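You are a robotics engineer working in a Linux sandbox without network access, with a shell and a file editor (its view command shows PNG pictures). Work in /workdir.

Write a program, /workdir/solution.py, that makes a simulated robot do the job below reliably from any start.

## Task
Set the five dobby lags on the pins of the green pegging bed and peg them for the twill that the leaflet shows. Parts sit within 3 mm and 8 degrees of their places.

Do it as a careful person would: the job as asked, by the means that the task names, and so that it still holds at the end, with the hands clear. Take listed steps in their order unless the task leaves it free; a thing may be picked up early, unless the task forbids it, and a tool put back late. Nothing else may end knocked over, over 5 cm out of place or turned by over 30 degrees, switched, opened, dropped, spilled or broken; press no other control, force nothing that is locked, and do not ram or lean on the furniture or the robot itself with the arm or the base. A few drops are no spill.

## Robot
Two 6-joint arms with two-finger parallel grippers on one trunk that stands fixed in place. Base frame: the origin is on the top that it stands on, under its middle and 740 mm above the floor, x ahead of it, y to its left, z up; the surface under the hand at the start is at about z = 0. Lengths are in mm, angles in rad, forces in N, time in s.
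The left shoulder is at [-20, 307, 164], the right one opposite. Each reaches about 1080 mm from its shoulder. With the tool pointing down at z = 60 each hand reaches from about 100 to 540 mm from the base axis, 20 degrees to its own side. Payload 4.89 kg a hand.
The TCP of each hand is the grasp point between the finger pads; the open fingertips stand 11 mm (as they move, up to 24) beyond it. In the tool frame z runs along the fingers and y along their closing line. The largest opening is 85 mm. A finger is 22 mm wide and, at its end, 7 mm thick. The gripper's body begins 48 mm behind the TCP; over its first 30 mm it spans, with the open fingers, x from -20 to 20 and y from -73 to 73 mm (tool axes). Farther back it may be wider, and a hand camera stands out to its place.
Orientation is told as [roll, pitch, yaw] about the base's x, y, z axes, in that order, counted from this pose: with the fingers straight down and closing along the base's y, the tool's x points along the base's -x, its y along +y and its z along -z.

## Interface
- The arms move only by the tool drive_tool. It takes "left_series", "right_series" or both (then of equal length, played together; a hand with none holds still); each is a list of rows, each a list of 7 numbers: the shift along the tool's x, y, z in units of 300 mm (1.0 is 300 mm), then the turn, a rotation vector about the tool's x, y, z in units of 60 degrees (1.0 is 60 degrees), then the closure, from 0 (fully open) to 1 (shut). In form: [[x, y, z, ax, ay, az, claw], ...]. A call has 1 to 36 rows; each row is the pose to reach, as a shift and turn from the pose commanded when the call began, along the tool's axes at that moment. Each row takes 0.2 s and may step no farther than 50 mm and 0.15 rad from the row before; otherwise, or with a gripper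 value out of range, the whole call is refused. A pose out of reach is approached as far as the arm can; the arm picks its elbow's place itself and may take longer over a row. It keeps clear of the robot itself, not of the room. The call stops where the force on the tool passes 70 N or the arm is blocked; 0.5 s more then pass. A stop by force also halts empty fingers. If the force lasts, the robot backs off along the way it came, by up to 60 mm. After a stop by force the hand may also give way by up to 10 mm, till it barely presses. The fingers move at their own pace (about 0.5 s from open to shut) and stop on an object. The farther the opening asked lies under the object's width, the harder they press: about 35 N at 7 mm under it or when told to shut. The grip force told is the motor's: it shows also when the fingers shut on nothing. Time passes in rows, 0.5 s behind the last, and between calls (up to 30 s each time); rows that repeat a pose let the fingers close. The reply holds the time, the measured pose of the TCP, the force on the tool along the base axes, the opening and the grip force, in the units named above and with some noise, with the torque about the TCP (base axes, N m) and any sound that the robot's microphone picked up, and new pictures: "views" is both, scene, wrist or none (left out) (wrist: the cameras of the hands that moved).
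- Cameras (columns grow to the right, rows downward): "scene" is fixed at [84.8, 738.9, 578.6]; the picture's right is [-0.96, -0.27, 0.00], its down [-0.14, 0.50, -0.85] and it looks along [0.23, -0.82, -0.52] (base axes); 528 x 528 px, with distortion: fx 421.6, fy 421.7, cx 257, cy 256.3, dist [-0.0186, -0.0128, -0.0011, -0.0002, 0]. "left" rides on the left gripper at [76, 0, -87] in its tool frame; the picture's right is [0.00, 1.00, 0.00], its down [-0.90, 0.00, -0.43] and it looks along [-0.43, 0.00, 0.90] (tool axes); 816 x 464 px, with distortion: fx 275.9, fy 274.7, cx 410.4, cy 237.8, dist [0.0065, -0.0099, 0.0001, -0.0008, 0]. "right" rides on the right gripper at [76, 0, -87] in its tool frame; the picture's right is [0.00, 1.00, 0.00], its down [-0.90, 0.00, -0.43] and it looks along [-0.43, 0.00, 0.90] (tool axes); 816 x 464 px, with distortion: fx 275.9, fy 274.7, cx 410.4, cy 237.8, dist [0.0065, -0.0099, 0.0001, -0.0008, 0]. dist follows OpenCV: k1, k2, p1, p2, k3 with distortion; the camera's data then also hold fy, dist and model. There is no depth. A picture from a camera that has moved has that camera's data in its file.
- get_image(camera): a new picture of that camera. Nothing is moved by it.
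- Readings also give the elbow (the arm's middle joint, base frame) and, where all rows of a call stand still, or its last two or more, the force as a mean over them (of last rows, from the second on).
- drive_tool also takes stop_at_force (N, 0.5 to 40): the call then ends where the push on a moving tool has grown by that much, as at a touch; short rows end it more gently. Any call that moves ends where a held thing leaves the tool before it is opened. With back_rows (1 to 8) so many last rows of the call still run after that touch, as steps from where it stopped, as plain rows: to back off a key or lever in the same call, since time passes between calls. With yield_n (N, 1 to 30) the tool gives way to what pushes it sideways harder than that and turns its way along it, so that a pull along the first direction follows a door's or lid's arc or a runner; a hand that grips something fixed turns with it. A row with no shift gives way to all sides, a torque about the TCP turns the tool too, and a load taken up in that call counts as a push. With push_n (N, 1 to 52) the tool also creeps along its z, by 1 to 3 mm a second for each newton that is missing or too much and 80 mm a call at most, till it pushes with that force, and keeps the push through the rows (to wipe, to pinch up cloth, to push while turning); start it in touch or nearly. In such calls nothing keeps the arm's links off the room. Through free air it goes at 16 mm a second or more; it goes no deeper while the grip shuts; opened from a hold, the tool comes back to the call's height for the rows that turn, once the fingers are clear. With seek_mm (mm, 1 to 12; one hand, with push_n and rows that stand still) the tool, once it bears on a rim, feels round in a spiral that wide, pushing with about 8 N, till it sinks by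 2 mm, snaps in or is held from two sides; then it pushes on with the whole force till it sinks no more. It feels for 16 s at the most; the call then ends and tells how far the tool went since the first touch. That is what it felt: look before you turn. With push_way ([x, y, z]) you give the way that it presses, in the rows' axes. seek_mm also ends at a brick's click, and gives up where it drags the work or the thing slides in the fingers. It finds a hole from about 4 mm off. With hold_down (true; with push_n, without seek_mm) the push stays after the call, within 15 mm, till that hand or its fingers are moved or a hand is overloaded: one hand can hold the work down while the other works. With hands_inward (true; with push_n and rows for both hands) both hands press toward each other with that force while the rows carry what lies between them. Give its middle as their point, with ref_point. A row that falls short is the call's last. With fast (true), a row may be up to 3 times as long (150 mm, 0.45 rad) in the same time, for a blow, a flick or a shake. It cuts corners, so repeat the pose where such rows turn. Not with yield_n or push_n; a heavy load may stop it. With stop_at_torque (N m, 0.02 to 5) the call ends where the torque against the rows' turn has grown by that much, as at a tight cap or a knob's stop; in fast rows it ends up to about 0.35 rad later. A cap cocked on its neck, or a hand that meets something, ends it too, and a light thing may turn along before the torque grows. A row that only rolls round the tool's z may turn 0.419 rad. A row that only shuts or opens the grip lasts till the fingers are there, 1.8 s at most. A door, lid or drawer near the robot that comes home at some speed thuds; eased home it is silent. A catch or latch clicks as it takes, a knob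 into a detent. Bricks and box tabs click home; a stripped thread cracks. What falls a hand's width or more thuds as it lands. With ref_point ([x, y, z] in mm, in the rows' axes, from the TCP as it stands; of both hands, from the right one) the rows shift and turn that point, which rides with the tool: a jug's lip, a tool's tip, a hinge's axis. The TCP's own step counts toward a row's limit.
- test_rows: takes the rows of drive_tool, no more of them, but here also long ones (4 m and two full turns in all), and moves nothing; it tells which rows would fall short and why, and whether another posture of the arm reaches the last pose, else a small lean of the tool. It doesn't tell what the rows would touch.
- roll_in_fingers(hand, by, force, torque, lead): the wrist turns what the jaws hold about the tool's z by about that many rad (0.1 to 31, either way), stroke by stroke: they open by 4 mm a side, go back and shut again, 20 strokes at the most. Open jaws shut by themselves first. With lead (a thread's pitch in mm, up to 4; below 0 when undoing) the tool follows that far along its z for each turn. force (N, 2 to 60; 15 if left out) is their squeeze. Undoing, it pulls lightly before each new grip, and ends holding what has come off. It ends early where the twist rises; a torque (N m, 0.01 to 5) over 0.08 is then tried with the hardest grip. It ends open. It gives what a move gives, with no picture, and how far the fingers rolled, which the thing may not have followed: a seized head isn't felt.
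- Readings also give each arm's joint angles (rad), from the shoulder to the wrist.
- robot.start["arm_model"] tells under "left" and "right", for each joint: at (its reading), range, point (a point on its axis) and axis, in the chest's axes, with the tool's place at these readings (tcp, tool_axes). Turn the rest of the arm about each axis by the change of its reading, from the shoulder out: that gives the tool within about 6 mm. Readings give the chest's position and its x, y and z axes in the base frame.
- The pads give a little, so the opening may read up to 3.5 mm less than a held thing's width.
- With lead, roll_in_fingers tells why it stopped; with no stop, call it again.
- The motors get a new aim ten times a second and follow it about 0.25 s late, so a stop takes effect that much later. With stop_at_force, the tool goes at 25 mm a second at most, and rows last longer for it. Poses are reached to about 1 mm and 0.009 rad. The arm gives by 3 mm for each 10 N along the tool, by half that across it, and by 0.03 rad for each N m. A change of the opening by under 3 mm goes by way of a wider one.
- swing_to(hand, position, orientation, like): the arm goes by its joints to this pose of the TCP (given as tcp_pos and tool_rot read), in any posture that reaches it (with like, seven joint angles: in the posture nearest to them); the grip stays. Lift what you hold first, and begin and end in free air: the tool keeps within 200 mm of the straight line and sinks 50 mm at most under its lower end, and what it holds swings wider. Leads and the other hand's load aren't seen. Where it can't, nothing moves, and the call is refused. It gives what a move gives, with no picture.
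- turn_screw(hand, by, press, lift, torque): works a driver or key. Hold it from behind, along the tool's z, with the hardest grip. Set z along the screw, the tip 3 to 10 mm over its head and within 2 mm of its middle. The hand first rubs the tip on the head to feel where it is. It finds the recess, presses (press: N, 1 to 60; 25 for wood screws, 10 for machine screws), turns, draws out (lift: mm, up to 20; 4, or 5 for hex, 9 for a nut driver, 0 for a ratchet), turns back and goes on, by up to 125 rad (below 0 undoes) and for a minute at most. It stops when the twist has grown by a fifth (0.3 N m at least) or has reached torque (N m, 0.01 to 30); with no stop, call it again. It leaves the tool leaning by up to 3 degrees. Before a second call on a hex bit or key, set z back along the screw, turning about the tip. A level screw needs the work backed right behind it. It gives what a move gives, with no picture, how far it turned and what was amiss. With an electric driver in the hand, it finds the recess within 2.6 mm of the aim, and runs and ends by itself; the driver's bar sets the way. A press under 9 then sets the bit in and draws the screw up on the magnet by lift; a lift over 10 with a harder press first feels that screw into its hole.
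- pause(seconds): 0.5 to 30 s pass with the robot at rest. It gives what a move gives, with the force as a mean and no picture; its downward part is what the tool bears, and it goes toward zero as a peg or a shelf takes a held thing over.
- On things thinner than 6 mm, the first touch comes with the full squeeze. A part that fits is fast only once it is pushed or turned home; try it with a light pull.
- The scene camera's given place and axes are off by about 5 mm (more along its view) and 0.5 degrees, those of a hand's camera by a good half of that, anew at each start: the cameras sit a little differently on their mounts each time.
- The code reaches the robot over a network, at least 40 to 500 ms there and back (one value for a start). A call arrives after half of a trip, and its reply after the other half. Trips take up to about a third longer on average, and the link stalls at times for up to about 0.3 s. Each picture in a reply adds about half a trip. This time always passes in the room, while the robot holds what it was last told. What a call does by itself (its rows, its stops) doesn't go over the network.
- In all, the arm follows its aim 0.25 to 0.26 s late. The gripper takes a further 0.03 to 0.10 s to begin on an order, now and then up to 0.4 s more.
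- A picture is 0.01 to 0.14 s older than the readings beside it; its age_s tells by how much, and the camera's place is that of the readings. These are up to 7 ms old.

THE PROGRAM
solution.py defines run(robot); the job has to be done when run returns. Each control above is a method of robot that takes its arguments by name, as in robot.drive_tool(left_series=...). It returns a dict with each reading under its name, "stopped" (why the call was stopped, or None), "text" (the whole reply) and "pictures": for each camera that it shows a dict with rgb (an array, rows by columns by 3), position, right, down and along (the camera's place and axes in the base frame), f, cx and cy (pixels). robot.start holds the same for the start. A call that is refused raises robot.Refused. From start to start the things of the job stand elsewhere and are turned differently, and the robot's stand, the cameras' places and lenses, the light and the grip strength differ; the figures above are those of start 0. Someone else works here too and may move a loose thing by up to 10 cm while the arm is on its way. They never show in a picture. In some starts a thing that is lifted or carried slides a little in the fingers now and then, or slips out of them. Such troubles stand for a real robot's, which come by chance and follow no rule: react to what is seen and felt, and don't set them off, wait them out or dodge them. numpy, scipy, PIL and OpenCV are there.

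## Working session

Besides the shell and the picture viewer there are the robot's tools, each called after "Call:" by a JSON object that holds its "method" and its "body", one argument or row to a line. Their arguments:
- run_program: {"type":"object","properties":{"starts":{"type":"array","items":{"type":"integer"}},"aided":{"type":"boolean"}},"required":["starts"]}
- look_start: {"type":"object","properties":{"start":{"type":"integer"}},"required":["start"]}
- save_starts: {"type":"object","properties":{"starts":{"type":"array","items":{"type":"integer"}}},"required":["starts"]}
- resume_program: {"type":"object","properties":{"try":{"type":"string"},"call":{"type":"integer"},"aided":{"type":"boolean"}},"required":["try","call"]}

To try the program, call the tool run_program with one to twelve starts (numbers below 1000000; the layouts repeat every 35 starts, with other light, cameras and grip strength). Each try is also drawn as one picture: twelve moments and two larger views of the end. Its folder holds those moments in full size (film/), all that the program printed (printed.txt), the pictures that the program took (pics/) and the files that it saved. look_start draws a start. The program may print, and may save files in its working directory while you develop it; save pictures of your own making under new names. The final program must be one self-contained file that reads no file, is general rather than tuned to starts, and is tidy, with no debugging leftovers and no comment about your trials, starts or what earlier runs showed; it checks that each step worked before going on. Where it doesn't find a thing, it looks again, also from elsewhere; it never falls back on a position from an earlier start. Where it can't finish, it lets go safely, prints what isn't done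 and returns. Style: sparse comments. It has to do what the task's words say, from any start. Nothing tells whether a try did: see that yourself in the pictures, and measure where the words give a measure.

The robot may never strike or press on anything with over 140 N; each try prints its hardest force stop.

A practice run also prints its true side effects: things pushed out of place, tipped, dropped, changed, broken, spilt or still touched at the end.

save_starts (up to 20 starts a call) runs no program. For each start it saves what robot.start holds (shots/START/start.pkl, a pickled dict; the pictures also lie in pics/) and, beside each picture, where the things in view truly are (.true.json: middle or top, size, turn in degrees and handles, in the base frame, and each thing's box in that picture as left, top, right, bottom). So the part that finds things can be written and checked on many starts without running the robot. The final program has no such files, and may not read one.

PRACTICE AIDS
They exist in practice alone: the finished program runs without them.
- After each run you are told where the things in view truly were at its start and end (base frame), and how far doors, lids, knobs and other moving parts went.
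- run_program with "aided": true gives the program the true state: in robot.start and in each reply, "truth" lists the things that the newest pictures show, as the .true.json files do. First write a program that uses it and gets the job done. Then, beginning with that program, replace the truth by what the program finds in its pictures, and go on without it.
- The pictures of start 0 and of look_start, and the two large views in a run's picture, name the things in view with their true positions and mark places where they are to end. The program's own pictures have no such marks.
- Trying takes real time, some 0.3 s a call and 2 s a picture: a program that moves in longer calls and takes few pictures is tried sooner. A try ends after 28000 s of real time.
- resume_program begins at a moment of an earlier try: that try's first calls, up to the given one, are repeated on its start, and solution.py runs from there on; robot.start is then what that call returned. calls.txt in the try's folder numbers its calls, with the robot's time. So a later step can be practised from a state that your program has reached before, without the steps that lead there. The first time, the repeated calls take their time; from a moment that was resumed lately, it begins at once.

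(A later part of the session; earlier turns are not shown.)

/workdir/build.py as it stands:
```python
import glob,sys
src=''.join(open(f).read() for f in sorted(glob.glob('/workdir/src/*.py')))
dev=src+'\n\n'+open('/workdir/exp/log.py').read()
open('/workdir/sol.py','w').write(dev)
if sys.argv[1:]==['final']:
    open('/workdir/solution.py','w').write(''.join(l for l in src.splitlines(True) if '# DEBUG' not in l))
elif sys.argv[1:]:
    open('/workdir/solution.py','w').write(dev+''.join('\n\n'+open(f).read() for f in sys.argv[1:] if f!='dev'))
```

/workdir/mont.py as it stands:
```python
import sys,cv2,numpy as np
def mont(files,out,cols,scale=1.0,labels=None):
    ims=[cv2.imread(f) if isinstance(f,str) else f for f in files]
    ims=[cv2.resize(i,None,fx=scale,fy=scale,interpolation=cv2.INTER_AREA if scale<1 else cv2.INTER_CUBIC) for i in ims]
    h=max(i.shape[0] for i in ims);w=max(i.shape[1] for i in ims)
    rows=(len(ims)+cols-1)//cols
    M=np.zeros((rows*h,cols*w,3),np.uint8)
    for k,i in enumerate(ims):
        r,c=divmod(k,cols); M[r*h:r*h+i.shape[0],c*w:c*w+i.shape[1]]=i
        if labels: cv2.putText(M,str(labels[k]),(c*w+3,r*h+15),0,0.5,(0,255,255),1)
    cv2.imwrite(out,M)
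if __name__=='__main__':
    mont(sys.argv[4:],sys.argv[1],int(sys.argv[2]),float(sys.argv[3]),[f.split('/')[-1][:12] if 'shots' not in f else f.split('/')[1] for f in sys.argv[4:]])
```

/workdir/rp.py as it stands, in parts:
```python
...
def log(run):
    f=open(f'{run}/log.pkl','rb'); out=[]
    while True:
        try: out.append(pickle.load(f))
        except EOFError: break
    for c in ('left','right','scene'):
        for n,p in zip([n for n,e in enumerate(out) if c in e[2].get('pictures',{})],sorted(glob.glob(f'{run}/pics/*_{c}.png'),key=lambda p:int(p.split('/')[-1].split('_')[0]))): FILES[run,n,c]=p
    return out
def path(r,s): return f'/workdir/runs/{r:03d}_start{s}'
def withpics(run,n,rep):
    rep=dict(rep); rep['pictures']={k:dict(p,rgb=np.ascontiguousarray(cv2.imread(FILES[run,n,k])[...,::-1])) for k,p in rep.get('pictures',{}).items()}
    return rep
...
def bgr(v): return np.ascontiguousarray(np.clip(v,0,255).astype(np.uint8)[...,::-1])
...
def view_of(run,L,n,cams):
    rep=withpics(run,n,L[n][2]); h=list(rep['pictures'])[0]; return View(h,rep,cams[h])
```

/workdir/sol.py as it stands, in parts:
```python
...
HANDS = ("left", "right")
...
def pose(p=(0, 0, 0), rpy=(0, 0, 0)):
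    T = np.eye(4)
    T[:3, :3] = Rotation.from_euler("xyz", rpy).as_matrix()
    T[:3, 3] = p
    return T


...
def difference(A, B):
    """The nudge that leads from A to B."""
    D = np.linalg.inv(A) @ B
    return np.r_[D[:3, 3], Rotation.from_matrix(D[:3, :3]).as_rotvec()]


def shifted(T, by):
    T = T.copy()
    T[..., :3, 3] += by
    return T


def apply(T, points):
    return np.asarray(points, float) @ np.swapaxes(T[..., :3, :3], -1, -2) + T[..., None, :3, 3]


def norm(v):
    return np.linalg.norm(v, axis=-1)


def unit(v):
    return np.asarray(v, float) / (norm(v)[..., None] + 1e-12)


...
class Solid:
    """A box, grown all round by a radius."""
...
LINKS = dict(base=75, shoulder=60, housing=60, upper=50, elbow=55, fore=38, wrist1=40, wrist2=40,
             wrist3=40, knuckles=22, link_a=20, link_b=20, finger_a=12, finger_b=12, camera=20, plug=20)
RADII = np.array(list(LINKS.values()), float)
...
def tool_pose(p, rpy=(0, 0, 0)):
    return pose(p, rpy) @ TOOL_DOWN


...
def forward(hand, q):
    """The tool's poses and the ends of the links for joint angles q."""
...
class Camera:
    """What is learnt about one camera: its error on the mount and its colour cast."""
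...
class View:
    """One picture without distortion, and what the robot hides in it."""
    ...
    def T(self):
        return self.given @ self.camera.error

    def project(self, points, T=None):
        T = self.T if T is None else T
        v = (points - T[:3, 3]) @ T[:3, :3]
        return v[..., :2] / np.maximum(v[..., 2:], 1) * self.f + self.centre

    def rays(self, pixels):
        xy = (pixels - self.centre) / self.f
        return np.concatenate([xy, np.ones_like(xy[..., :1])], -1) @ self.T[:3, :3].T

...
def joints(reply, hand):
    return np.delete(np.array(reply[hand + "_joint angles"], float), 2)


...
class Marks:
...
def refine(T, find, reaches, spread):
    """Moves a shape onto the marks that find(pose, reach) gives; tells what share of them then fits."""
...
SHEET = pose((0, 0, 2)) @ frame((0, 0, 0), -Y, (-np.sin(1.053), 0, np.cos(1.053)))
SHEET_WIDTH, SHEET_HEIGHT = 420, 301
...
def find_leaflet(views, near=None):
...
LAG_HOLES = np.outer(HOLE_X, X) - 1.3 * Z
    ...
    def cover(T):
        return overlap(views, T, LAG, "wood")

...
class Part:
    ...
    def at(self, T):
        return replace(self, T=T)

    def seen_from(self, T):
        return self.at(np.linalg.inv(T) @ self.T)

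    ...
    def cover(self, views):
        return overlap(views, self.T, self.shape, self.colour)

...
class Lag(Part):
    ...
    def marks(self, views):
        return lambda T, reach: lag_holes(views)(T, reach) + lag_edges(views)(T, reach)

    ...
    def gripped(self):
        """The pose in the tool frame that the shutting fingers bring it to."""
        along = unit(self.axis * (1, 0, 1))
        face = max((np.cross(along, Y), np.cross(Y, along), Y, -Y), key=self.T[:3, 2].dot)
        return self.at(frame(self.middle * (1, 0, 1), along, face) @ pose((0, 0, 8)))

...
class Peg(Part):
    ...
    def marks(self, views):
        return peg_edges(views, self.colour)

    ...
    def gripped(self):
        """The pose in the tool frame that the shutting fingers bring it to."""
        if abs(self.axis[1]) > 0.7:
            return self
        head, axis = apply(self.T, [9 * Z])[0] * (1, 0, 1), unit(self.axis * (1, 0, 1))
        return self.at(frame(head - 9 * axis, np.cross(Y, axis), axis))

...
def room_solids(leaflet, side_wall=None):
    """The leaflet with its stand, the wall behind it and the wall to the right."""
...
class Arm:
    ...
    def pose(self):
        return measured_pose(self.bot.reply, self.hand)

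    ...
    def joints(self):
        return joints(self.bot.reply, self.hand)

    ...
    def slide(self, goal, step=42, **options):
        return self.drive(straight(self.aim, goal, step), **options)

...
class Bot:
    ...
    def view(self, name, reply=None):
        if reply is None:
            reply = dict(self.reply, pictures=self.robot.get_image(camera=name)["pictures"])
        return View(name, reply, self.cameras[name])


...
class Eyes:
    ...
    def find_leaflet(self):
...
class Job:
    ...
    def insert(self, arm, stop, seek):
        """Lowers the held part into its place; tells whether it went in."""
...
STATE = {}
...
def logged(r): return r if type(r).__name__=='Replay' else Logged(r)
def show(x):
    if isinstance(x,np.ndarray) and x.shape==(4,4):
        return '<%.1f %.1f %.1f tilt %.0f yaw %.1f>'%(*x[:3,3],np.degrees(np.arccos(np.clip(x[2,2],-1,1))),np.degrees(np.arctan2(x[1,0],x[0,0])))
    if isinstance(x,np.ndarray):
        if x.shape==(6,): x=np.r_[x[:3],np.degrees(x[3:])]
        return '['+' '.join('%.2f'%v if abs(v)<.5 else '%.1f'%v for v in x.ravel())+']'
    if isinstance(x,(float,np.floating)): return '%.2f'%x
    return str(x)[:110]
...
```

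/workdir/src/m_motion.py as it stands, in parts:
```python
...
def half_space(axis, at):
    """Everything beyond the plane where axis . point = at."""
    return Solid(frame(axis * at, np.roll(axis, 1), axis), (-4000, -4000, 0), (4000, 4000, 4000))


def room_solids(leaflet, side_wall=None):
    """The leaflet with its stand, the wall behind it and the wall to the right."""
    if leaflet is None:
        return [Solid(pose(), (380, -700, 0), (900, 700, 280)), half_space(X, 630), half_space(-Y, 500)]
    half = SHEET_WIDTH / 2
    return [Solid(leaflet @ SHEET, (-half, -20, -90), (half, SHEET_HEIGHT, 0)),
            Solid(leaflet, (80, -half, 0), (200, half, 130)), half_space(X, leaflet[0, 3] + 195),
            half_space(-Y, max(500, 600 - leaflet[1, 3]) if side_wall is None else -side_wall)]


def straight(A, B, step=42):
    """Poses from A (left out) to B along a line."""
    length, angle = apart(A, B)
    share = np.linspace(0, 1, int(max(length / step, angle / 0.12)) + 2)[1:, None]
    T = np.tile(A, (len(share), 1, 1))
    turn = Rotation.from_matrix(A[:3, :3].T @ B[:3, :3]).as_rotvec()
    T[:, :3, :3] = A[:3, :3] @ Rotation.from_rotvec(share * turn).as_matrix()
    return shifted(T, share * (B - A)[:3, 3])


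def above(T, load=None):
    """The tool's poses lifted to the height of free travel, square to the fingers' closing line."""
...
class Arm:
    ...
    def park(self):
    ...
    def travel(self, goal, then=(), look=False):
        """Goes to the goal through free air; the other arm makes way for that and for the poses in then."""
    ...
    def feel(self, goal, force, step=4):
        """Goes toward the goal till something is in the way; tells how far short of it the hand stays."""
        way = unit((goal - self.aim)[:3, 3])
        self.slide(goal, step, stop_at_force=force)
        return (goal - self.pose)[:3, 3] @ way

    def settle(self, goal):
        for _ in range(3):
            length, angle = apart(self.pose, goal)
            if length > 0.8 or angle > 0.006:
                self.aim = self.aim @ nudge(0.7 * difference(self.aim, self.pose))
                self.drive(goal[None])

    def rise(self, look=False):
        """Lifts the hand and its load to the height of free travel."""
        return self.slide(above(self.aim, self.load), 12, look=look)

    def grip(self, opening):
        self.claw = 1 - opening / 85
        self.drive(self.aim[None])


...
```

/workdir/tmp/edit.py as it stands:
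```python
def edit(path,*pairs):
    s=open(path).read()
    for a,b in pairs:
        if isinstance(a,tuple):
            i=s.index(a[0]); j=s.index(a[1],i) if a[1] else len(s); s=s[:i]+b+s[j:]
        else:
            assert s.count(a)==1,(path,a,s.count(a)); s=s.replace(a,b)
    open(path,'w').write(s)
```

View /workdir/tmp/m.png

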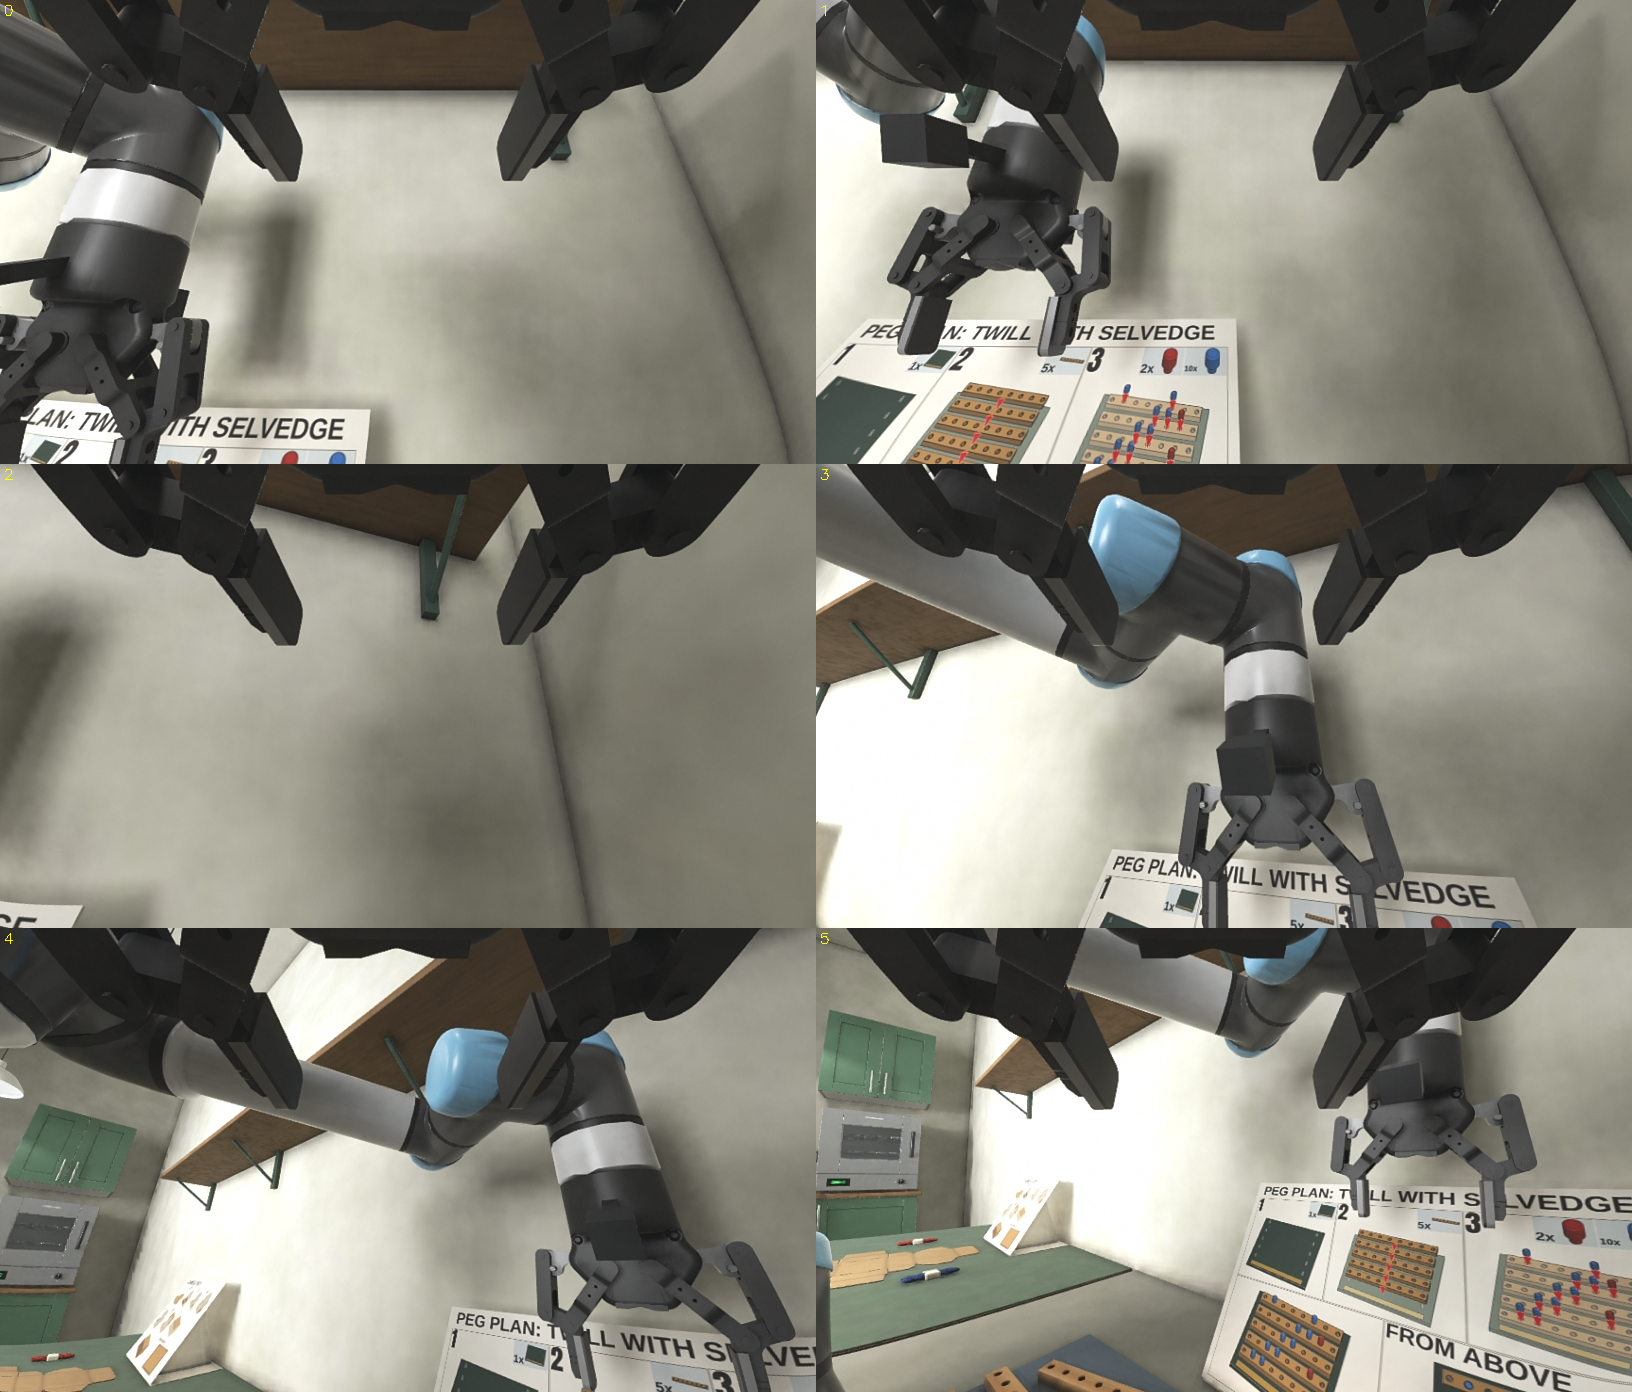

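```bash
cd /workdir && cat > tmp/tri.py <<'E'
import sys; sys.path.insert(0,'/workdir')
from rp import *
np.set_printoptions(suppress=True,linewidth=200,precision=0)
run=path(16,170); L=log(run); ns=[n for n,e in enumerate(L) if n and e[2].get('pictures')]
V=[View('right',withpics(run,n,L[n][2]),Camera()) for n in ns]
def ray(k,u,v): return V[k].T[:3,3],unit(V[k].rays(np.array([815.-u,463.-v])))
def tri(*obs):
    A=np.zeros((3,3)); b=np.zeros(3)
    for o in obs:
        e,d=ray(*o); P=np.eye(3)-np.outer(d,d); A+=P; b+=P@e
    p=np.linalg.solve(A,b); return p,[norm(np.cross(p-ray(*o)[0],ray(*o)[1])).round(1) for o in obs]
def plane(o,axis,val):
    e,d=ray(*o); return e+d*(val-e[axis])/d[axis]
p,r=tri((0,562,158),(2,430,154)); print('bracket bottom',p,r)
for X0 in (p[0],p[0]+10):
  print('wall line',plane((0,400,90),0,X0),plane((1,414,60),0,X0),plane((2,429,79),0,X0),plane((2,475,95),0,X0),'b2',plane((3,99,233),0,X0),plane((3,113,186),0,X0))
for Z0 in (640,660,680,700,720):
  print(Z0,'front',plane((3,0,146),2,Z0),plane((3,54,114),2,Z0),plane((4,440,32),2,Z0),plane((4,162,250),2,Z0),'strut',plane((3,37,158),2,Z0),plane((4,388,110),2,Z0),'wall',plane((0,400,90),2,Z0),plane((1,414,60),2,Z0))
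print(tri((3,37,158),(4,388,110)))
print('corner',tri((0,790,455),(1,1628-816,395)),plane((0,790,455),0,p[0]+10),plane((2,587,440),0,p[0]+10))
E
python3 tmp/tri.py
```

```text
bracket bottom [ 636. -494.  585.] [np.float64(1.6), np.float64(1.6)]
wall line [ 636. -240.  728.] [ 636. -217.  729.] [ 636. -497.  739.] [ 636. -586.  730.] b2 [636. 966. 587.] [ 636. 1000.  743.]
wall line [ 646. -240.  739.] [ 646. -218.  742.] [ 646. -502.  752.] [ 646. -594.  743.] b2 [646. 993. 594.] [ 646. 1028.  754.]
640 front [382. 738. 640.] [373. 534. 640.] [353.  43. 640.] [ 359. 1364.  640.] strut [423. 731. 640.] [399. 165. 640.] wall [ 555. -243.  640.] [ 568. -214.  640.]
660 front [391. 790. 660.] [381. 574. 660.] [365.  50. 660.] [ 371. 1456.  660.] strut [435. 783. 660.] [414. 180. 660.] wall [ 574. -242.  660.] [ 583. -215.  660.]
680 front [400. 843. 680.] [390. 613. 680.] [376.  56. 680.] [ 383. 1548.  680.] strut [446. 835. 680.] [429. 194. 680.] wall [ 592. -242.  680.] [ 598. -215.  680.]
700 front [409. 896. 700.] [398. 653. 700.] [388.  63. 700.] [ 396. 1639.  700.] strut [458. 887. 700.] [443. 209. 700.] wall [ 610. -241.  700.] [ 614. -216.  700.]
720 front [418. 948. 720.] [406. 692. 720.] [400.  69. 720.] [ 408. 1731.  720.] strut [470. 939. 720.] [458. 223. 720.] wall [ 628. -241.  720.] [ 629. -217.  720.]
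(array([237., -13., 373.]), [np.float64(28.0), np.float64(28.0)])
corner (array([ 725., -774.,  173.]), [np.float64(8.9), np.float64(8.9)]) [ 646. -672.  206.] [ 646. -695.  203.]
```

```bash
cd /workdir && cat > exp/lift.py <<'E'
def run(robot):
    robot = logged(robot)
    job = Job(robot); bot = job.bot
    bot.room = room_solids(pose((437, -2, 0), (0, 0, -0.05)), -682)
    arm = bot.arms["right"]; arm.claw = 1; bot.arms["left"].claw = 1 - 28.6 / 85
    bot.view("scene"); bot.view("right")
    for k in range(6):
        arm.slide(shifted(arm.aim, 12.5 * Z), 12, look=True)
        print(arm.pose[:3, 3].round(), arm.force, bot.reply["right_wrist_torque"], [(t["centre"], t["tilt"], t["foot_top_z"]) for t in bot.reply["truth"] if "lag" in t["name"] and t["centre"][0] < 100])
    bot.view("scene")
E
python3 build.py exp/lift.py
```

```text
(no output)
```

Call:
{"method": "resume_program", "body": {
  "try": "014_start170",
  "call": 115,
  "aided": true
}}

```text
start 170: the program ran to its end; ended at 356 s after 9 calls; force stops 0; side effects: pressed on leaflet shelf with the arm or base; picture: runs/017_start170/film.png
truly, at the start (base frame, mm): pegging bed middle [245.0, -10.0, 16.0], turned -90.0 degrees; wooden lag middle [160.0, 287.0, 17.0], turned -87.0 degrees; wooden lag middle [214.0, 290.0, 17.0], turned -87.0 degrees; wooden lag middle [267.0, 293.0, 17.0], turned -87.0 degrees; wooden lag middle [342.0, 261.0, 17.0], turned 108.0 degrees; wooden lag middle [47.0, 232.0, 8.0], turned -91.0 degrees; blue dobby peg middle [118.0, -248.0, 16.0], turned 125.0 degrees; blue dobby peg middle [292.0, -185.0, 16.0], turned -49.0 degrees; red dobby peg middle [251.0, -175.0, 16.0], turned -153.0 degrees; blue dobby peg middle [411.0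, -389.0, 16.0], turned -26.0 degrees; blue dobby peg middle [384.0, -112.0, 16.0], turned 129.0 degrees; blue dobby peg middle [403.0, -163.0, 16.0], turned 104.0 degrees; blue dobby peg middle [95.0, -83.0, 16.0], turned -71.0 degrees; red dobby peg middle [175.0, -161.0, 16.0], turned -152.0 degrees; blue dobby peg middle [345.0, -451.0, 16.0], turned -94.0 degrees; blue dobby peg middle [472.0, -245.0, 16.0], turned -91.0 degrees
truly, at the end (base frame, mm): pegging bed middle [245.0, -10.0, 16.0], turned -90.0 degrees; wooden lag middle [225.0, 308.0, 17.0], turned -88.0 degrees; wooden lag middle [164.0, -10.0, 28.0], turned -90.0 degrees; wooden lag middle [255.0, -10.0, 24.0], turned -90.0 degrees; wooden lag middle [335.0, -10.0, 24.0], turned 90.0 degrees; wooden lag middle [47.0, 232.0, 8.0], turned -91.0 degrees; blue dobby peg middle [118.0, -248.0, 16.0], turned 125.0 degrees; blue dobby peg middle [292.0, -185.0, 16.0], turned -49.0 degrees; blue dobby peg middle [193.0, -440.0, 16.0], turned 106.0 degrees; blue dobby peg middle [131.0, -314.0, 16.0], turned 29.0 degrees; red dobby peg middle [251.0, -175.0, 16.0], turned -153.0 degrees; blue dobby peg middle [411.0, -389.0, 16.0], turned -26.0 degrees; blue dobby peg middle [384.0, -112.0, 16.0], turned 129.0 degrees; blue dobby peg middle [403.0, -163.0, 16.0], turned 104.0 degrees; blue dobby peg middle [95.0, -83.0, 16.0], turned -71.0 degrees; red dobby peg middle [175.0, -161.0, 16.0], turned -152.0 degrees
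[159.  55.  84.] [-0.8  0.2  0.2] [0.03, -0.02, 0.01] [([47.0, 232.0, 8.0], 0, [0.0, 16.0])]
[158.  55.  96.] [-0.7 -0.8 -0.1] [-0.02, -0.01, -0.01] [([47.0, 232.0, 8.0], 0, [0.0, 16.0])]
[158.  56. 110.] [0.1 0.  0.8] [0.01, -0.02, -0.02] [([47.0, 232.0, 8.0], 0, [0.0, 16.0])]
[158.  56. 122.] [ 0.  -0.2 -0.5] [-0.01, 0.01, -0.03] [([47.0, 232.0, 8.0], 0, [0.0, 16.0])]
[158.  56. 134.] [ 0.5 -0.1  0.6] [0.03, 0.02, -0.02] [([47.0, 232.0, 8.0], 0, [0.0, 16.0])]
[158.  56. 147.] [ 0.6 -0.3 -0.8] [0.01, -0.01, -0.03] [([47.0, 232.0, 8.0], 0, [0.0, 16.0])]
```

```bash
cd /workdir && python3 - <<'E'
from rp import *
np.set_printoptions(suppress=True,linewidth=200,precision=0)
run=path(14,165); L=log(run)
for n in range(72,80):
    name,kw,r=L[n]
    t=[ (t['centre'],t.get('tilt'),t.get('yaw'),t['foot_top_z']) for t in r.get('truth',[]) if 'lag' in t['name'] and abs(t['centre'][0]-180)<80 and t['centre'][1]>280]
    print(n,[k for k in kw if 'series' in k],r['time'],r['left_tcp_pos'],r['left_tool_rot'],r['left_contact_force'],r['left_wrist_torque'],r['left_opening'],r['left_gripper_force'],t,r['stopped'] and r['stopped'][:60])
for (run,n) in ((path(14,165),76),(path(14,170),116)):
    r=log(run)[n][2]
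    T,a,b=forward('left',joints(r,'left'))
    for k,name in enumerate(list(LINKS)[:5]): print(name,a[k],b[k],RADII[k])
E
python3 - <<'E'
import cv2
from mont import mont
a=cv2.imread('/workdir/shots/25/pics/000_scene.png')[230:400,40:240]; b=cv2.imread('/workdir/shots/30/pics/000_scene.png')[230:400,30:230]; c=cv2.imread('/workdir/shots/30/pics/000_scene.png')[220:390,300:500]; d=cv2.imread('/workdir/shots/25/pics/000_scene.png')[340:510,328:528]
mont([a,b,c,d],'/workdir/tmp/m.png',2,4)
E
```

```text
72 ['left_series'] 211.2 [160.9, 300.3, 91.3] [-0.007, 0.548, -1.564] [0.1, 0.1, -0.4] [0.03, 0.03, 0.01] 42.5 0.0 [([162.0, 397.0, 17.0], 0, -90.0, [9.0, 25.0])] None
73 ['left_series'] 212.2 [162.3, 299.3, 90.1] [0.002, 0.553, -1.56] [1.1, 0.1, 0.5] [0.02, 0.04, -0.01] 42.5 0.1 [([162.0, 397.0, 17.0], 0, -90.0, [9.0, 25.0])] None
74 ['left_series'] 215.7 [162.2, 299.5, 37.7] [0.002, 0.553, -1.56] [0.2, 1.1, -0.4] [0.02, 0.0, -0.01] 42.5 0.1 [([162.0, 397.0, 17.0], 0, -90.0, [9.0, 25.0])] None
75 ['left_series'] 217.2 [162.2, 299.5, 37.8] [0.002, 0.553, -1.559] [1.1, 0.2, 0.6] [0.01, 0.0, -0.01] 24.0 42.1 [([161.0, 397.0, 17.0], 1, -89.0, [9.0, 25.0])] None
76 ['left_series'] 219.3 [162.9, 299.2, 102.6] [0.01, 0.548, -1.569] [3.6, 0.6, -1.3] [-0.12, -0.2, -0.42] 24.8 41.7 [([169.0, 391.0, 50.0], 18, -94.0, [9.0, 90.0])] None
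77 ['left_series'] 221.5 [239.4, 251.3, 102.2] [-0.002, 0.552, -1.569] [-0.6, -0.8, 0.9] [0.11, 0.04, 0.06] 23.9 42.2 [([241.0, 343.0, 49.0], 17, -91.0, [9.0, 89.0])] None
78 ['left_series'] 226.6 [239.8, 252.0, 42.8] [0.0, 0.546, -1.573] [-0.1, -0.8, 0.9] [-0.03, -0.04, -0.03] 23.9 41.1 [([240.0, 350.0, 18.0], 1, -90.0, [9.0, 27.0])] stopped in row 22 (left hand): the force on the tool changed
79 ['left_series'] 227.5 [239.8, 252.1, 42.8] [0.0, 0.546, -1.573] [0.8, -0.1, 0.0] [-0.04, -0.02, 0.02] 23.9 41.6 [([240.0, 350.0, 18.0], 1, -90.0, [9.0, 27.0])] None
base [ 60. 420.   0.] [ 60. 420.  94.] 75.0
shoulder [ 60. 420. 104.] [ 60. 420. 184.] 60.0
housing [ 36. 388. 164.] [-35. 297. 164.] 60.0
upper [-24. 311. 164.] [-176.  428.  514.] 50.0
elbow [-118.  523.  537.] [-191.  429.  537.] 55.0
base [ 60. 420.   0.] [ 60. 420.  94.] 75.0
shoulder [ 60. 420. 104.] [ 60. 420. 184.] 60.0
housing [ 95. 401. 164.] [196. 347. 164.] 60.0
upper [182. 355. 164.] [164. 322. 562.] 50.0
elbow [ 65. 372. 587.] [171. 315. 587.] 55.0
```

View /workdir/tmp/m.png

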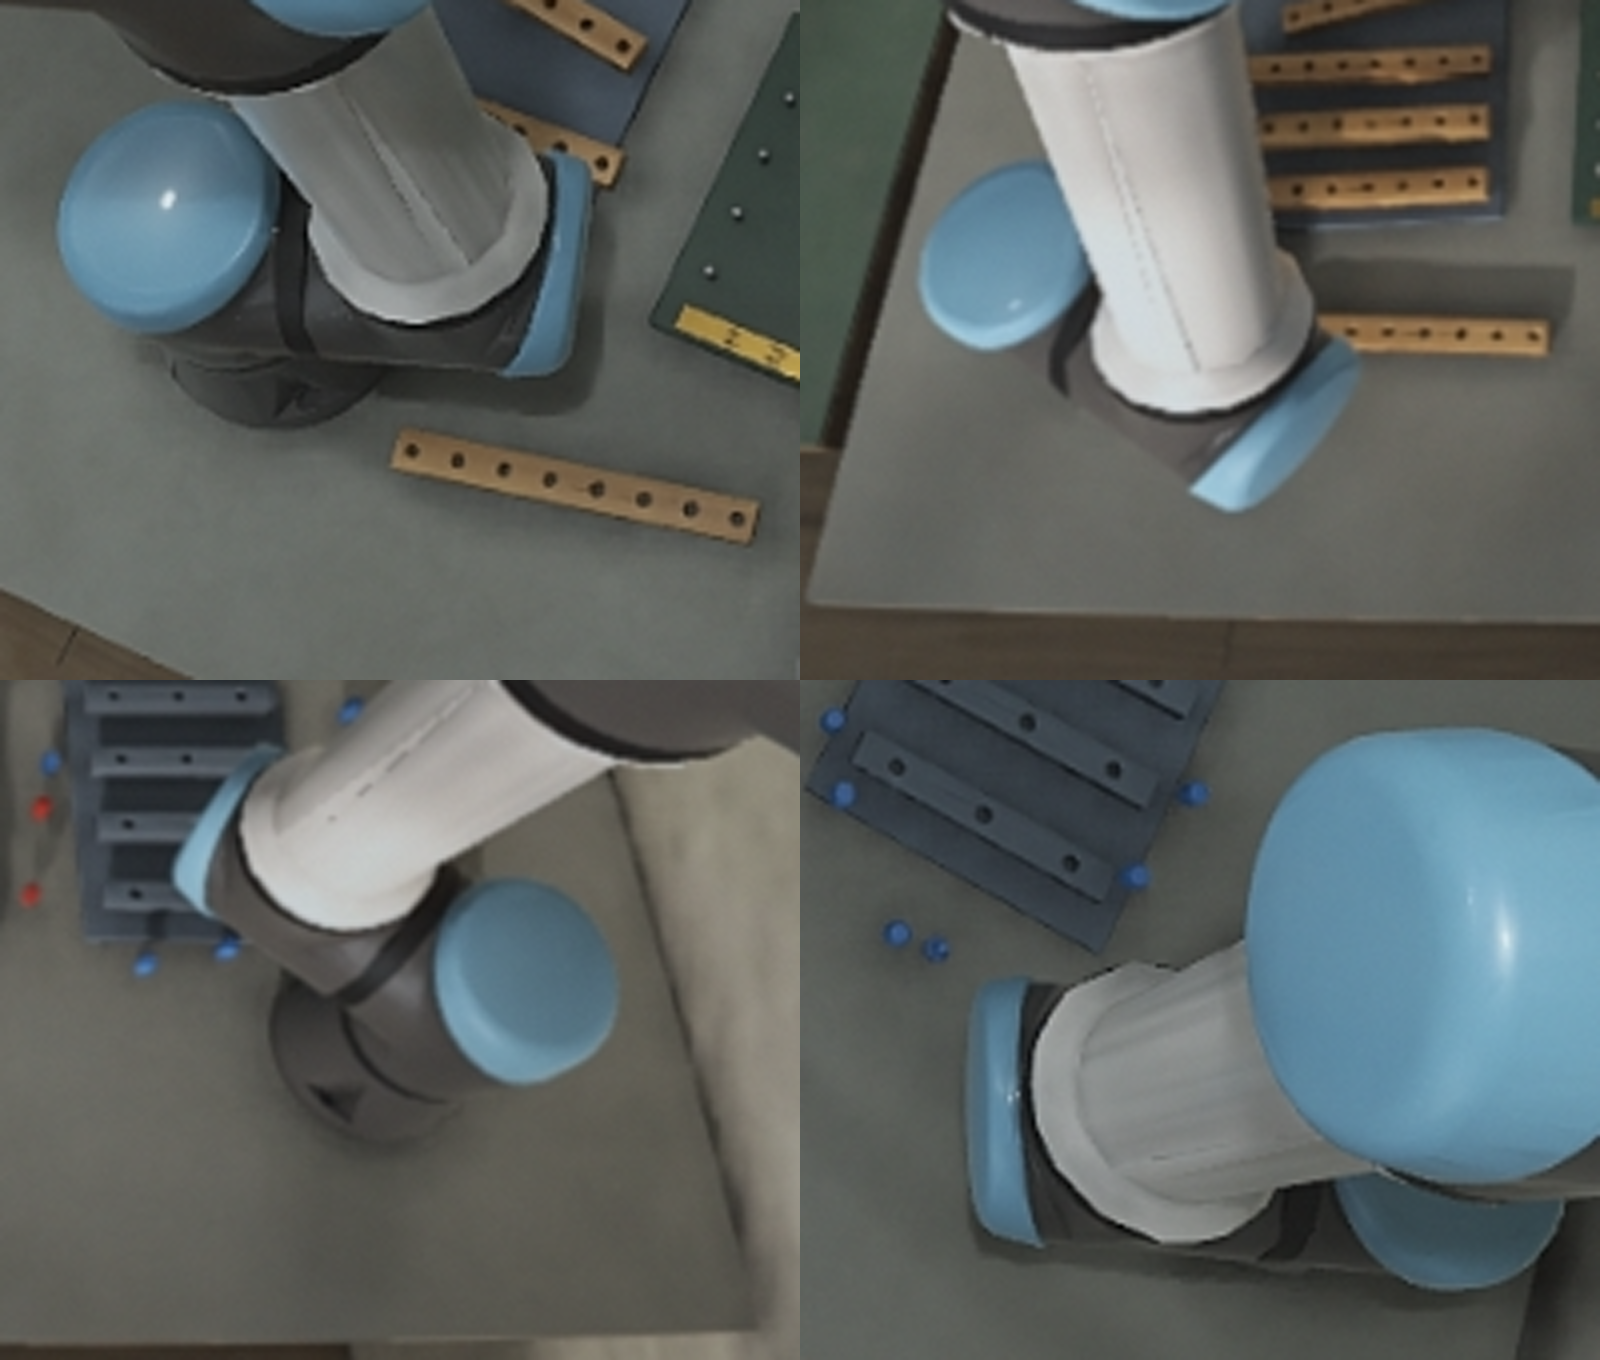

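```bash
cd /workdir && python3 - <<'E'
import sys; sys.path.insert(0,'tmp')
from edit import edit
edit('src/m_motion.py',
(('def room_solids','def straight'),'''def back_wall(x):
    """The wall behind the bench, with its shelf and the slanting struts under that."""
    slant = unit((0.64, 0, 0.77))
    return [half_space(X, x), Solid(pose(), (x - 230, -4000, 720), (x, 4000, 2000)),
            half_space(slant, slant @ (x, 0, 590))]


def room_solids(leaflet, side_wall=None):
    """The leaflet with its stand, the wall to the right and the wall behind."""
    if leaflet is None:
        return [Solid(pose(), (380, -700, 0), (900, 700, 280)), half_space(-Y, 500), *back_wall(625)]
    half = SHEET_WIDTH / 2
    return [Solid(leaflet @ SHEET, (-half, -20, -90), (half, SHEET_HEIGHT, 0)),
            Solid(leaflet, (80, -half, 0), (200, half, 130)),
            half_space(-Y, max(500, 600 - leaflet[1, 3]) if side_wall is None else -side_wall),
            *back_wall(leaflet[0, 3] + 195)]


'''))
E
cat > exp/probe.py <<'E'
def run(robot):
    robot = logged(robot)
    job = Job(robot); bot = job.bot
    leaflet = job.eyes.find_leaflet(); bot.room = room_solids(leaflet)
    arm = bot.arms["right"]; bot.arms["left"].park()
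    g = tool_pose((103, 202, 29.8), (0, 0, np.radians(96)))
    arm.claw = 0.5; arm.travel(above(g)); arm.settle(above(g)); arm.feel(g, 5); arm.grip(0); arm.rise()
    print("held", arm.opening)
    for name, c, a, far in (("trunk", (-12, 0), 0.8, 125), ("base", (60, 420), -1.25, 135)):
        way = np.array([np.cos(a), np.sin(a), 0])
        for z in (2, 12, 22, 35, 50, 70):
            T = tool_pose(np.r_[c, z + 29.8] + (far + 108) * way, (0, 0, a % np.pi))
            if z == 2: arm.rise(); arm.slide(shifted(T, Z * (arm.aim[2, 3] - T[2, 3])), 30)
            arm.slide(T, 15)
            arm.feel(shifted(T, -85 * way), 1.5, 2.5)
            print(name, z, z + 16, round((arm.pose[:2, 3] - c) @ way[:2] - 108, 1), arm.force, bot.reply["stopped"] and bot.reply["stopped"][:50])
            arm.slide(T, 15)
    home = tool_pose((103, 202, 130), (0, 0, np.radians(96)))
    arm.slide(shifted(arm.aim, Z * 30)); arm.slide(home, 30, look=True)
    for lean in (0.1, 0.2, 0.35, 0.5, 0.25, -0.1, -0.2, -0.35, -0.5, 0):
        T = tool_pose((103, 202, 130), (0, lean, np.radians(96)))
        arm.slide(T); arm.feel(shifted(T, -Z * (130 - 29.8 + 22 * (1 - np.cos(lean)))), 9); arm.slide(shifted(arm.aim, 20 * Z)); arm.slide(T, look=True)
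        print(lean, STATE["n"], [(t["centre"], t["tilt"]) for t in bot.reply["truth"] if "lag" in t["name"] and t["centre"][2] > 40])
E
python3 build.py exp/probe.py
```

```text
(no output)
```

Call:
{"method": "run_program", "body": {
  "starts": [19],
  "aided": true
}}

```text
start 19: the program ran to its end; ended at 197 s after 90 calls; force stops 0; side effects: lag is still touched; picture: runs/018_start19/film.png
truly, at the start (base frame, mm): pegging bed middle [312.0, -84.0, 16.0], turned 0.0 degrees; wooden lag middle [251.0, 175.0, 17.0], turned -88.0 degrees; wooden lag middle [103.0, 202.0, 8.0], turned 96.0 degrees; wooden lag middle [358.0, 180.0, 17.0], turned -88.0 degrees; wooden lag middle [417.0, 251.0, 17.0], turned 91.0 degrees; wooden lag middle [479.0, 119.0, 17.0], turned -94.0 degrees; blue dobby peg middle [372.0, -455.0, 15.0], turned -74.0 degrees; blue dobby peg middle [183.0, -305.0, 16.0], turned -81.0 degrees; blue dobby peg middle [426.0, -407.0, 15.0], turned 34.0 degrees; blue dobby peg middle [462.0, -479.0, 11.0], turned 14.0 degrees; red dobby peg middle [257.0, -505.0, 16.0], turned 178.0 degrees; blue dobby peg middle [536.0, -371.0, 16.0], turned -88.0 degrees; blue dobby peg middle [425.0, -526.0, 16.0], turned 38.0 degrees; blue dobby peg middle [372.0, -545.0, 16.0], turned 56.0 degrees; blue dobby peg middle [497.0, -385.0, 16.0], turned -60.0 degrees; blue dobby peg middle [369.0, -376.0, 25.0], turned -170.0 degrees
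truly, at the end (base frame, mm): pegging bed middle [312.0, -84.0, 16.0], turned 0.0 degrees; wooden lag middle [251.0, 175.0, 17.0], turned -88.0 degrees; wooden lag middle [102.0, 202.0, 110.0], turned 96.0 degrees; wooden lag middle [358.0, 180.0, 17.0], turned -88.0 degrees; wooden lag middle [417.0, 251.0, 17.0], turned 91.0 degrees; wooden lag middle [479.0, 119.0, 17.0], turned -94.0 degrees; blue dobby peg middle [372.0, -455.0, 15.0], turned -74.0 degrees; blue dobby peg middle [426.0, -407.0, 15.0], turned 34.0 degrees; blue dobby peg middle [462.0, -479.0, 11.0], turned 14.0 degrees; blue dobby peg middle [536.0, -371.0, 16.0], turned -88.0 degrees; blue dobby peg middle [146.0, -359.0, 6.0], turned 93.0 degrees; blue dobby peg middle [425.0, -526.0, 16.0], turned 38.0 degrees; blue dobby peg middle [497.0, -385.0, 16.0], turned -60.0 degrees; blue dobby peg middle [369.0, -376.0, 25.0], turned -170.0 degrees; lag board middle [358.0, 180.0, 5.0], turned -88.0 degrees
held 23.7
trunk 2 18 125.0 [ 0.2 -0.3  1.8] stopped in row 2 (right hand): the force on the to
trunk 12 28 40.6 [-0.1  0.6 -0.3] None
trunk 22 38 56.8 [ 0.3  0.6 -0.3] stopped in row 29 (right hand): the force on the t
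trunk 35 51 57.0 [ 0.6  0.2 -1.3] stopped in row 30 (right hand): the force on the t
trunk 50 66 56.4 [0.5 0.5 0.1] stopped in row 29 (right hand): the force on the t
trunk 70 86 40.5 [ 0.5 -0.1  0.4] None
base 2 18 132.5 [ 0.  -0.7  1. ] stopped in row 3 (right hand): the force on the to
SHORT 35 ['right hand out of reach, approached as far as the arm can: row 25 (row 25: the arm would meet the other arm; short by 5.0 mm and 0.0 rad)']
base 12 28 79.8 [ 0.7  0.1 -0.1] None
base 22 38 98.1 [-0.4 -1.7 -0.2] stopped in row 16 (right hand): the force on the t
base 35 51 98.2 [-0.2 -1.6  0.4] stopped in row 17 (right hand): the force on the t
base 50 66 98.5 [ 0.2 -0.8 -0.8] stopped in row 17 (right hand): the force on the t
base 70 86 98.3 [ 0.4 -0.2 -0.4] stopped in row 17 (right hand): the force on the t
0.1 54 [([104.0, 201.0, 110.0], 0)]
0.2 58 [([105.0, 200.0, 110.0], 0)]
SHORT 60 ['right hand out of reach, approached as far as the arm can: row 16 (row 16: the arm would meet the other arm; short by 4.0 mm and 0.0 rad)']
0.35 62 [([103.0, 196.0, 109.0], 9)]
SHORT 63 ['right hand out of reach, approached as far as the arm can: row 1 (row 1: the arm would meet the other arm; short by 0.0 mm and 0.052 rad)']
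SHORT 64 ['right hand out of reach, approached as far as the arm can: row 2 (row 2: the arm would meet the other arm; short by 6.0 mm and 0.017 rad)']
SHORT 65 ['right hand out of reach, approached as far as the arm can: row 1 (row 1: the arm would meet the other arm; short by 20.0 mm and 0.0 rad)']
SHORT 66 ['right hand out of reach, approached as far as the arm can: row 1 (row 1: the arm would meet the other arm; short by 1.0 mm and 0.07 rad)']
0.5 66 [([103.0, 195.0, 108.0], 10)]
0.25 70 [([101.0, 200.0, 111.0], 1)]
-0.1 74 [([102.0, 206.0, 110.0], 1)]
-0.2 78 [([103.0, 209.0, 109.0], 1)]
-0.35 82 [([103.0, 211.0, 111.0], 2)]
-0.5 86 [([102.0, 211.0, 112.0], 1)]
0 90 [([102.0, 202.0, 110.0], 2)]
```

```bash
cd /workdir && cat > tmp/r14.py <<'E'
import sys,time; sys.path.insert(0,'/workdir')
from rp import *
np.set_printoptions(suppress=True,linewidth=200,precision=2)
run=path(18,19); L=log(run); cams={h:Camera() for h in HANDS}
ns=[n for n,e in enumerate(L) if n>45 and e[2].get('pictures')]
g=tool_pose((103,202,29.8),(0,0,np.radians(96))); held=Lag('wood',pose((103,202,16),(0,0,np.radians(96)))).seen_from(g).gripped()
ims=[]
for n in ns:
    v=view_of(run,L,n,cams); self=held.at(v.tool@held.T); t0=time.time()
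    t=[t for t in L[n][2]['truth'] if 'lag' in t['name'] and t['centre'][2]>40][0]
    out=[]
    for a in np.arange(-0.6,0.61,0.15):
        P=v.tool@pose((0,0,19),(0,a,0))@pose((0,0,-19))@np.linalg.inv(v.tool)
        T,f=refine(P@self.T,self.marks([v]),(8,5,3,2),(2,0,2,0,0.05,0))
        out.append((f,self.at(T).cover([v]),T))
    T,f=refine(self.T,self.marks([v]),(8,5,3,2),(2,0,2,0,0.01,0))
    b=max(out,key=lambda o:o[0]+o[1])
    print(n,'tight %.2f %.2f'%(f,self.at(T).cover([v])),np.array([o[0] for o in out]),np.array([o[1] for o in out]),show(difference(self.T,b[2])),'err',self.at(b[2]).middle-t['centre'],'tilt %.1f'%np.degrees(np.arccos(b[2][2,2])),t['tilt'],'%.1fs'%(time.time()-t0))
    im=bgr(v.raw); 
    for p in v.project(apply(b[2],LAG_HOLES)): cv2.circle(im,tuple(p.astype(int)),3,(0,255,0))
    ims.append(im[:,250:570])
mont(ims,'tmp/m.png',6,0.9,ns)
E
python3 tmp/r14.py
```

```text
50 tight 0.10 0.80 [0.09 0.16 0.22 0.24 0.09 0.19 0.24 0.18 0.02] [0.73 0.76 0.76 0.76 0.79 0.8  0.78 0.71 0.52] [-0.23 -0.00 -0.22 -0.00 12.9 0.00] err [ 0.18 -4.05  0.29] tilt 13.0 1 0.4s
54 tight 0.10 0.83 [0.15 0.18 0.23 0.17 0.23 0.25 0.23 0.09 0.02] [0.78 0.78 0.78 0.78 0.83 0.82 0.78 0.69 0.46] [-0.08 0.00 0.7 -0.00 6.3 -0.00] err [ 0.09 -2.34  0.83] tilt 12.0 0 0.3s
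58 tight 0.28 0.81 [0.19 0.26 0.21 0.18 0.27 0.25 0.14 0.05 0.04] [0.8  0.8  0.8  0.83 0.8  0.79 0.74 0.63 0.43] [-0.17 0.00 1.3 0.00 0.9 0.00] err [-0.23 -1.37  1.23] tilt 12.4 0 0.3s
62 tight 0.28 0.82 [0.23 0.31 0.28 0.14 0.26 0.23 0.14 0.07 0.02] [0.8  0.81 0.8  0.84 0.82 0.8  0.74 0.65 0.44] [0.6 0.00 0.43 -0.00 -25.0 -0.00] err [-0.65  1.96 -0.5 ] tilt 4.7 9 0.2s
66 tight 0.20 0.81 [0.21 0.29 0.22 0.1  0.2  0.23 0.12 0.05 0.08] [0.8  0.8  0.79 0.83 0.8  0.79 0.74 0.64 0.55] [0.6 0.00 0.44 0.00 -24.9 -0.00] err [-0.59  2.82 -0.38] tilt 4.2 10 0.2s
70 tight 0.23 0.79 [0.28 0.28 0.26 0.08 0.25 0.19 0.12 0.07 0.04] [0.8  0.8  0.79 0.79 0.79 0.76 0.71 0.62 0.44] [-0.40 -0.00 0.46 0.00 -27.0 -0.00] err [0.25 1.45 0.07] tilt 12.6 1 0.2s
74 tight 0.05 0.79 [0.07 0.09 0.14 0.17 0.22 0.21 0.21 0.11 0.03] [0.71 0.75 0.77 0.77 0.77 0.81 0.81 0.79 0.5 ] [0.7 0.00 1.7 0.00 13.9 -0.00] err [ 0.52 -3.16  0.41] tilt 8.3 1 0.2s
78 tight 0.14 0.80 [0.02 0.07 0.05 0.12 0.2  0.23 0.23 0.16 0.1 ] [0.68 0.72 0.73 0.78 0.81 0.81 0.82 0.81 0.66] [0.8 0.00 2.6 0.00 17.7 -0.00] err [ 0.67 -3.84  1.45] tilt 6.0 1 0.2s
82 tight 0.09 0.74 [0.   0.05 0.05 0.05 0.1  0.21 0.2  0.15 0.11] [0.67 0.69 0.68 0.68 0.76 0.82 0.82 0.82 0.76] [5.3 -0.00 -1.9 -0.00 15.6 0.00] err [-0.98  2.78 -2.01] tilt 4.6 2 0.1s
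86 tight 0.00 0.71 [0.   0.02 0.02 0.   0.   0.   0.26 0.32 0.14] [0.64 0.65 0.63 0.68 0.71 0.75 0.85 0.85 0.82] [2.1 0.00 -1.7 0.00 25.7 0.00] err [ 0.38 -1.52 -3.59] tilt 3.1 1 0.2s
90 tight 0.09 0.79 [0.1  0.12 0.21 0.28 0.3  0.2  0.19 0.08 0.05] [0.72 0.75 0.78 0.77 0.77 0.81 0.8  0.73 0.61] [4.3 -0.00 -1.7 -0.00 -4.7 0.00] err [-0.07  3.94 -4.85] tilt 4.7 2 0.2s
```

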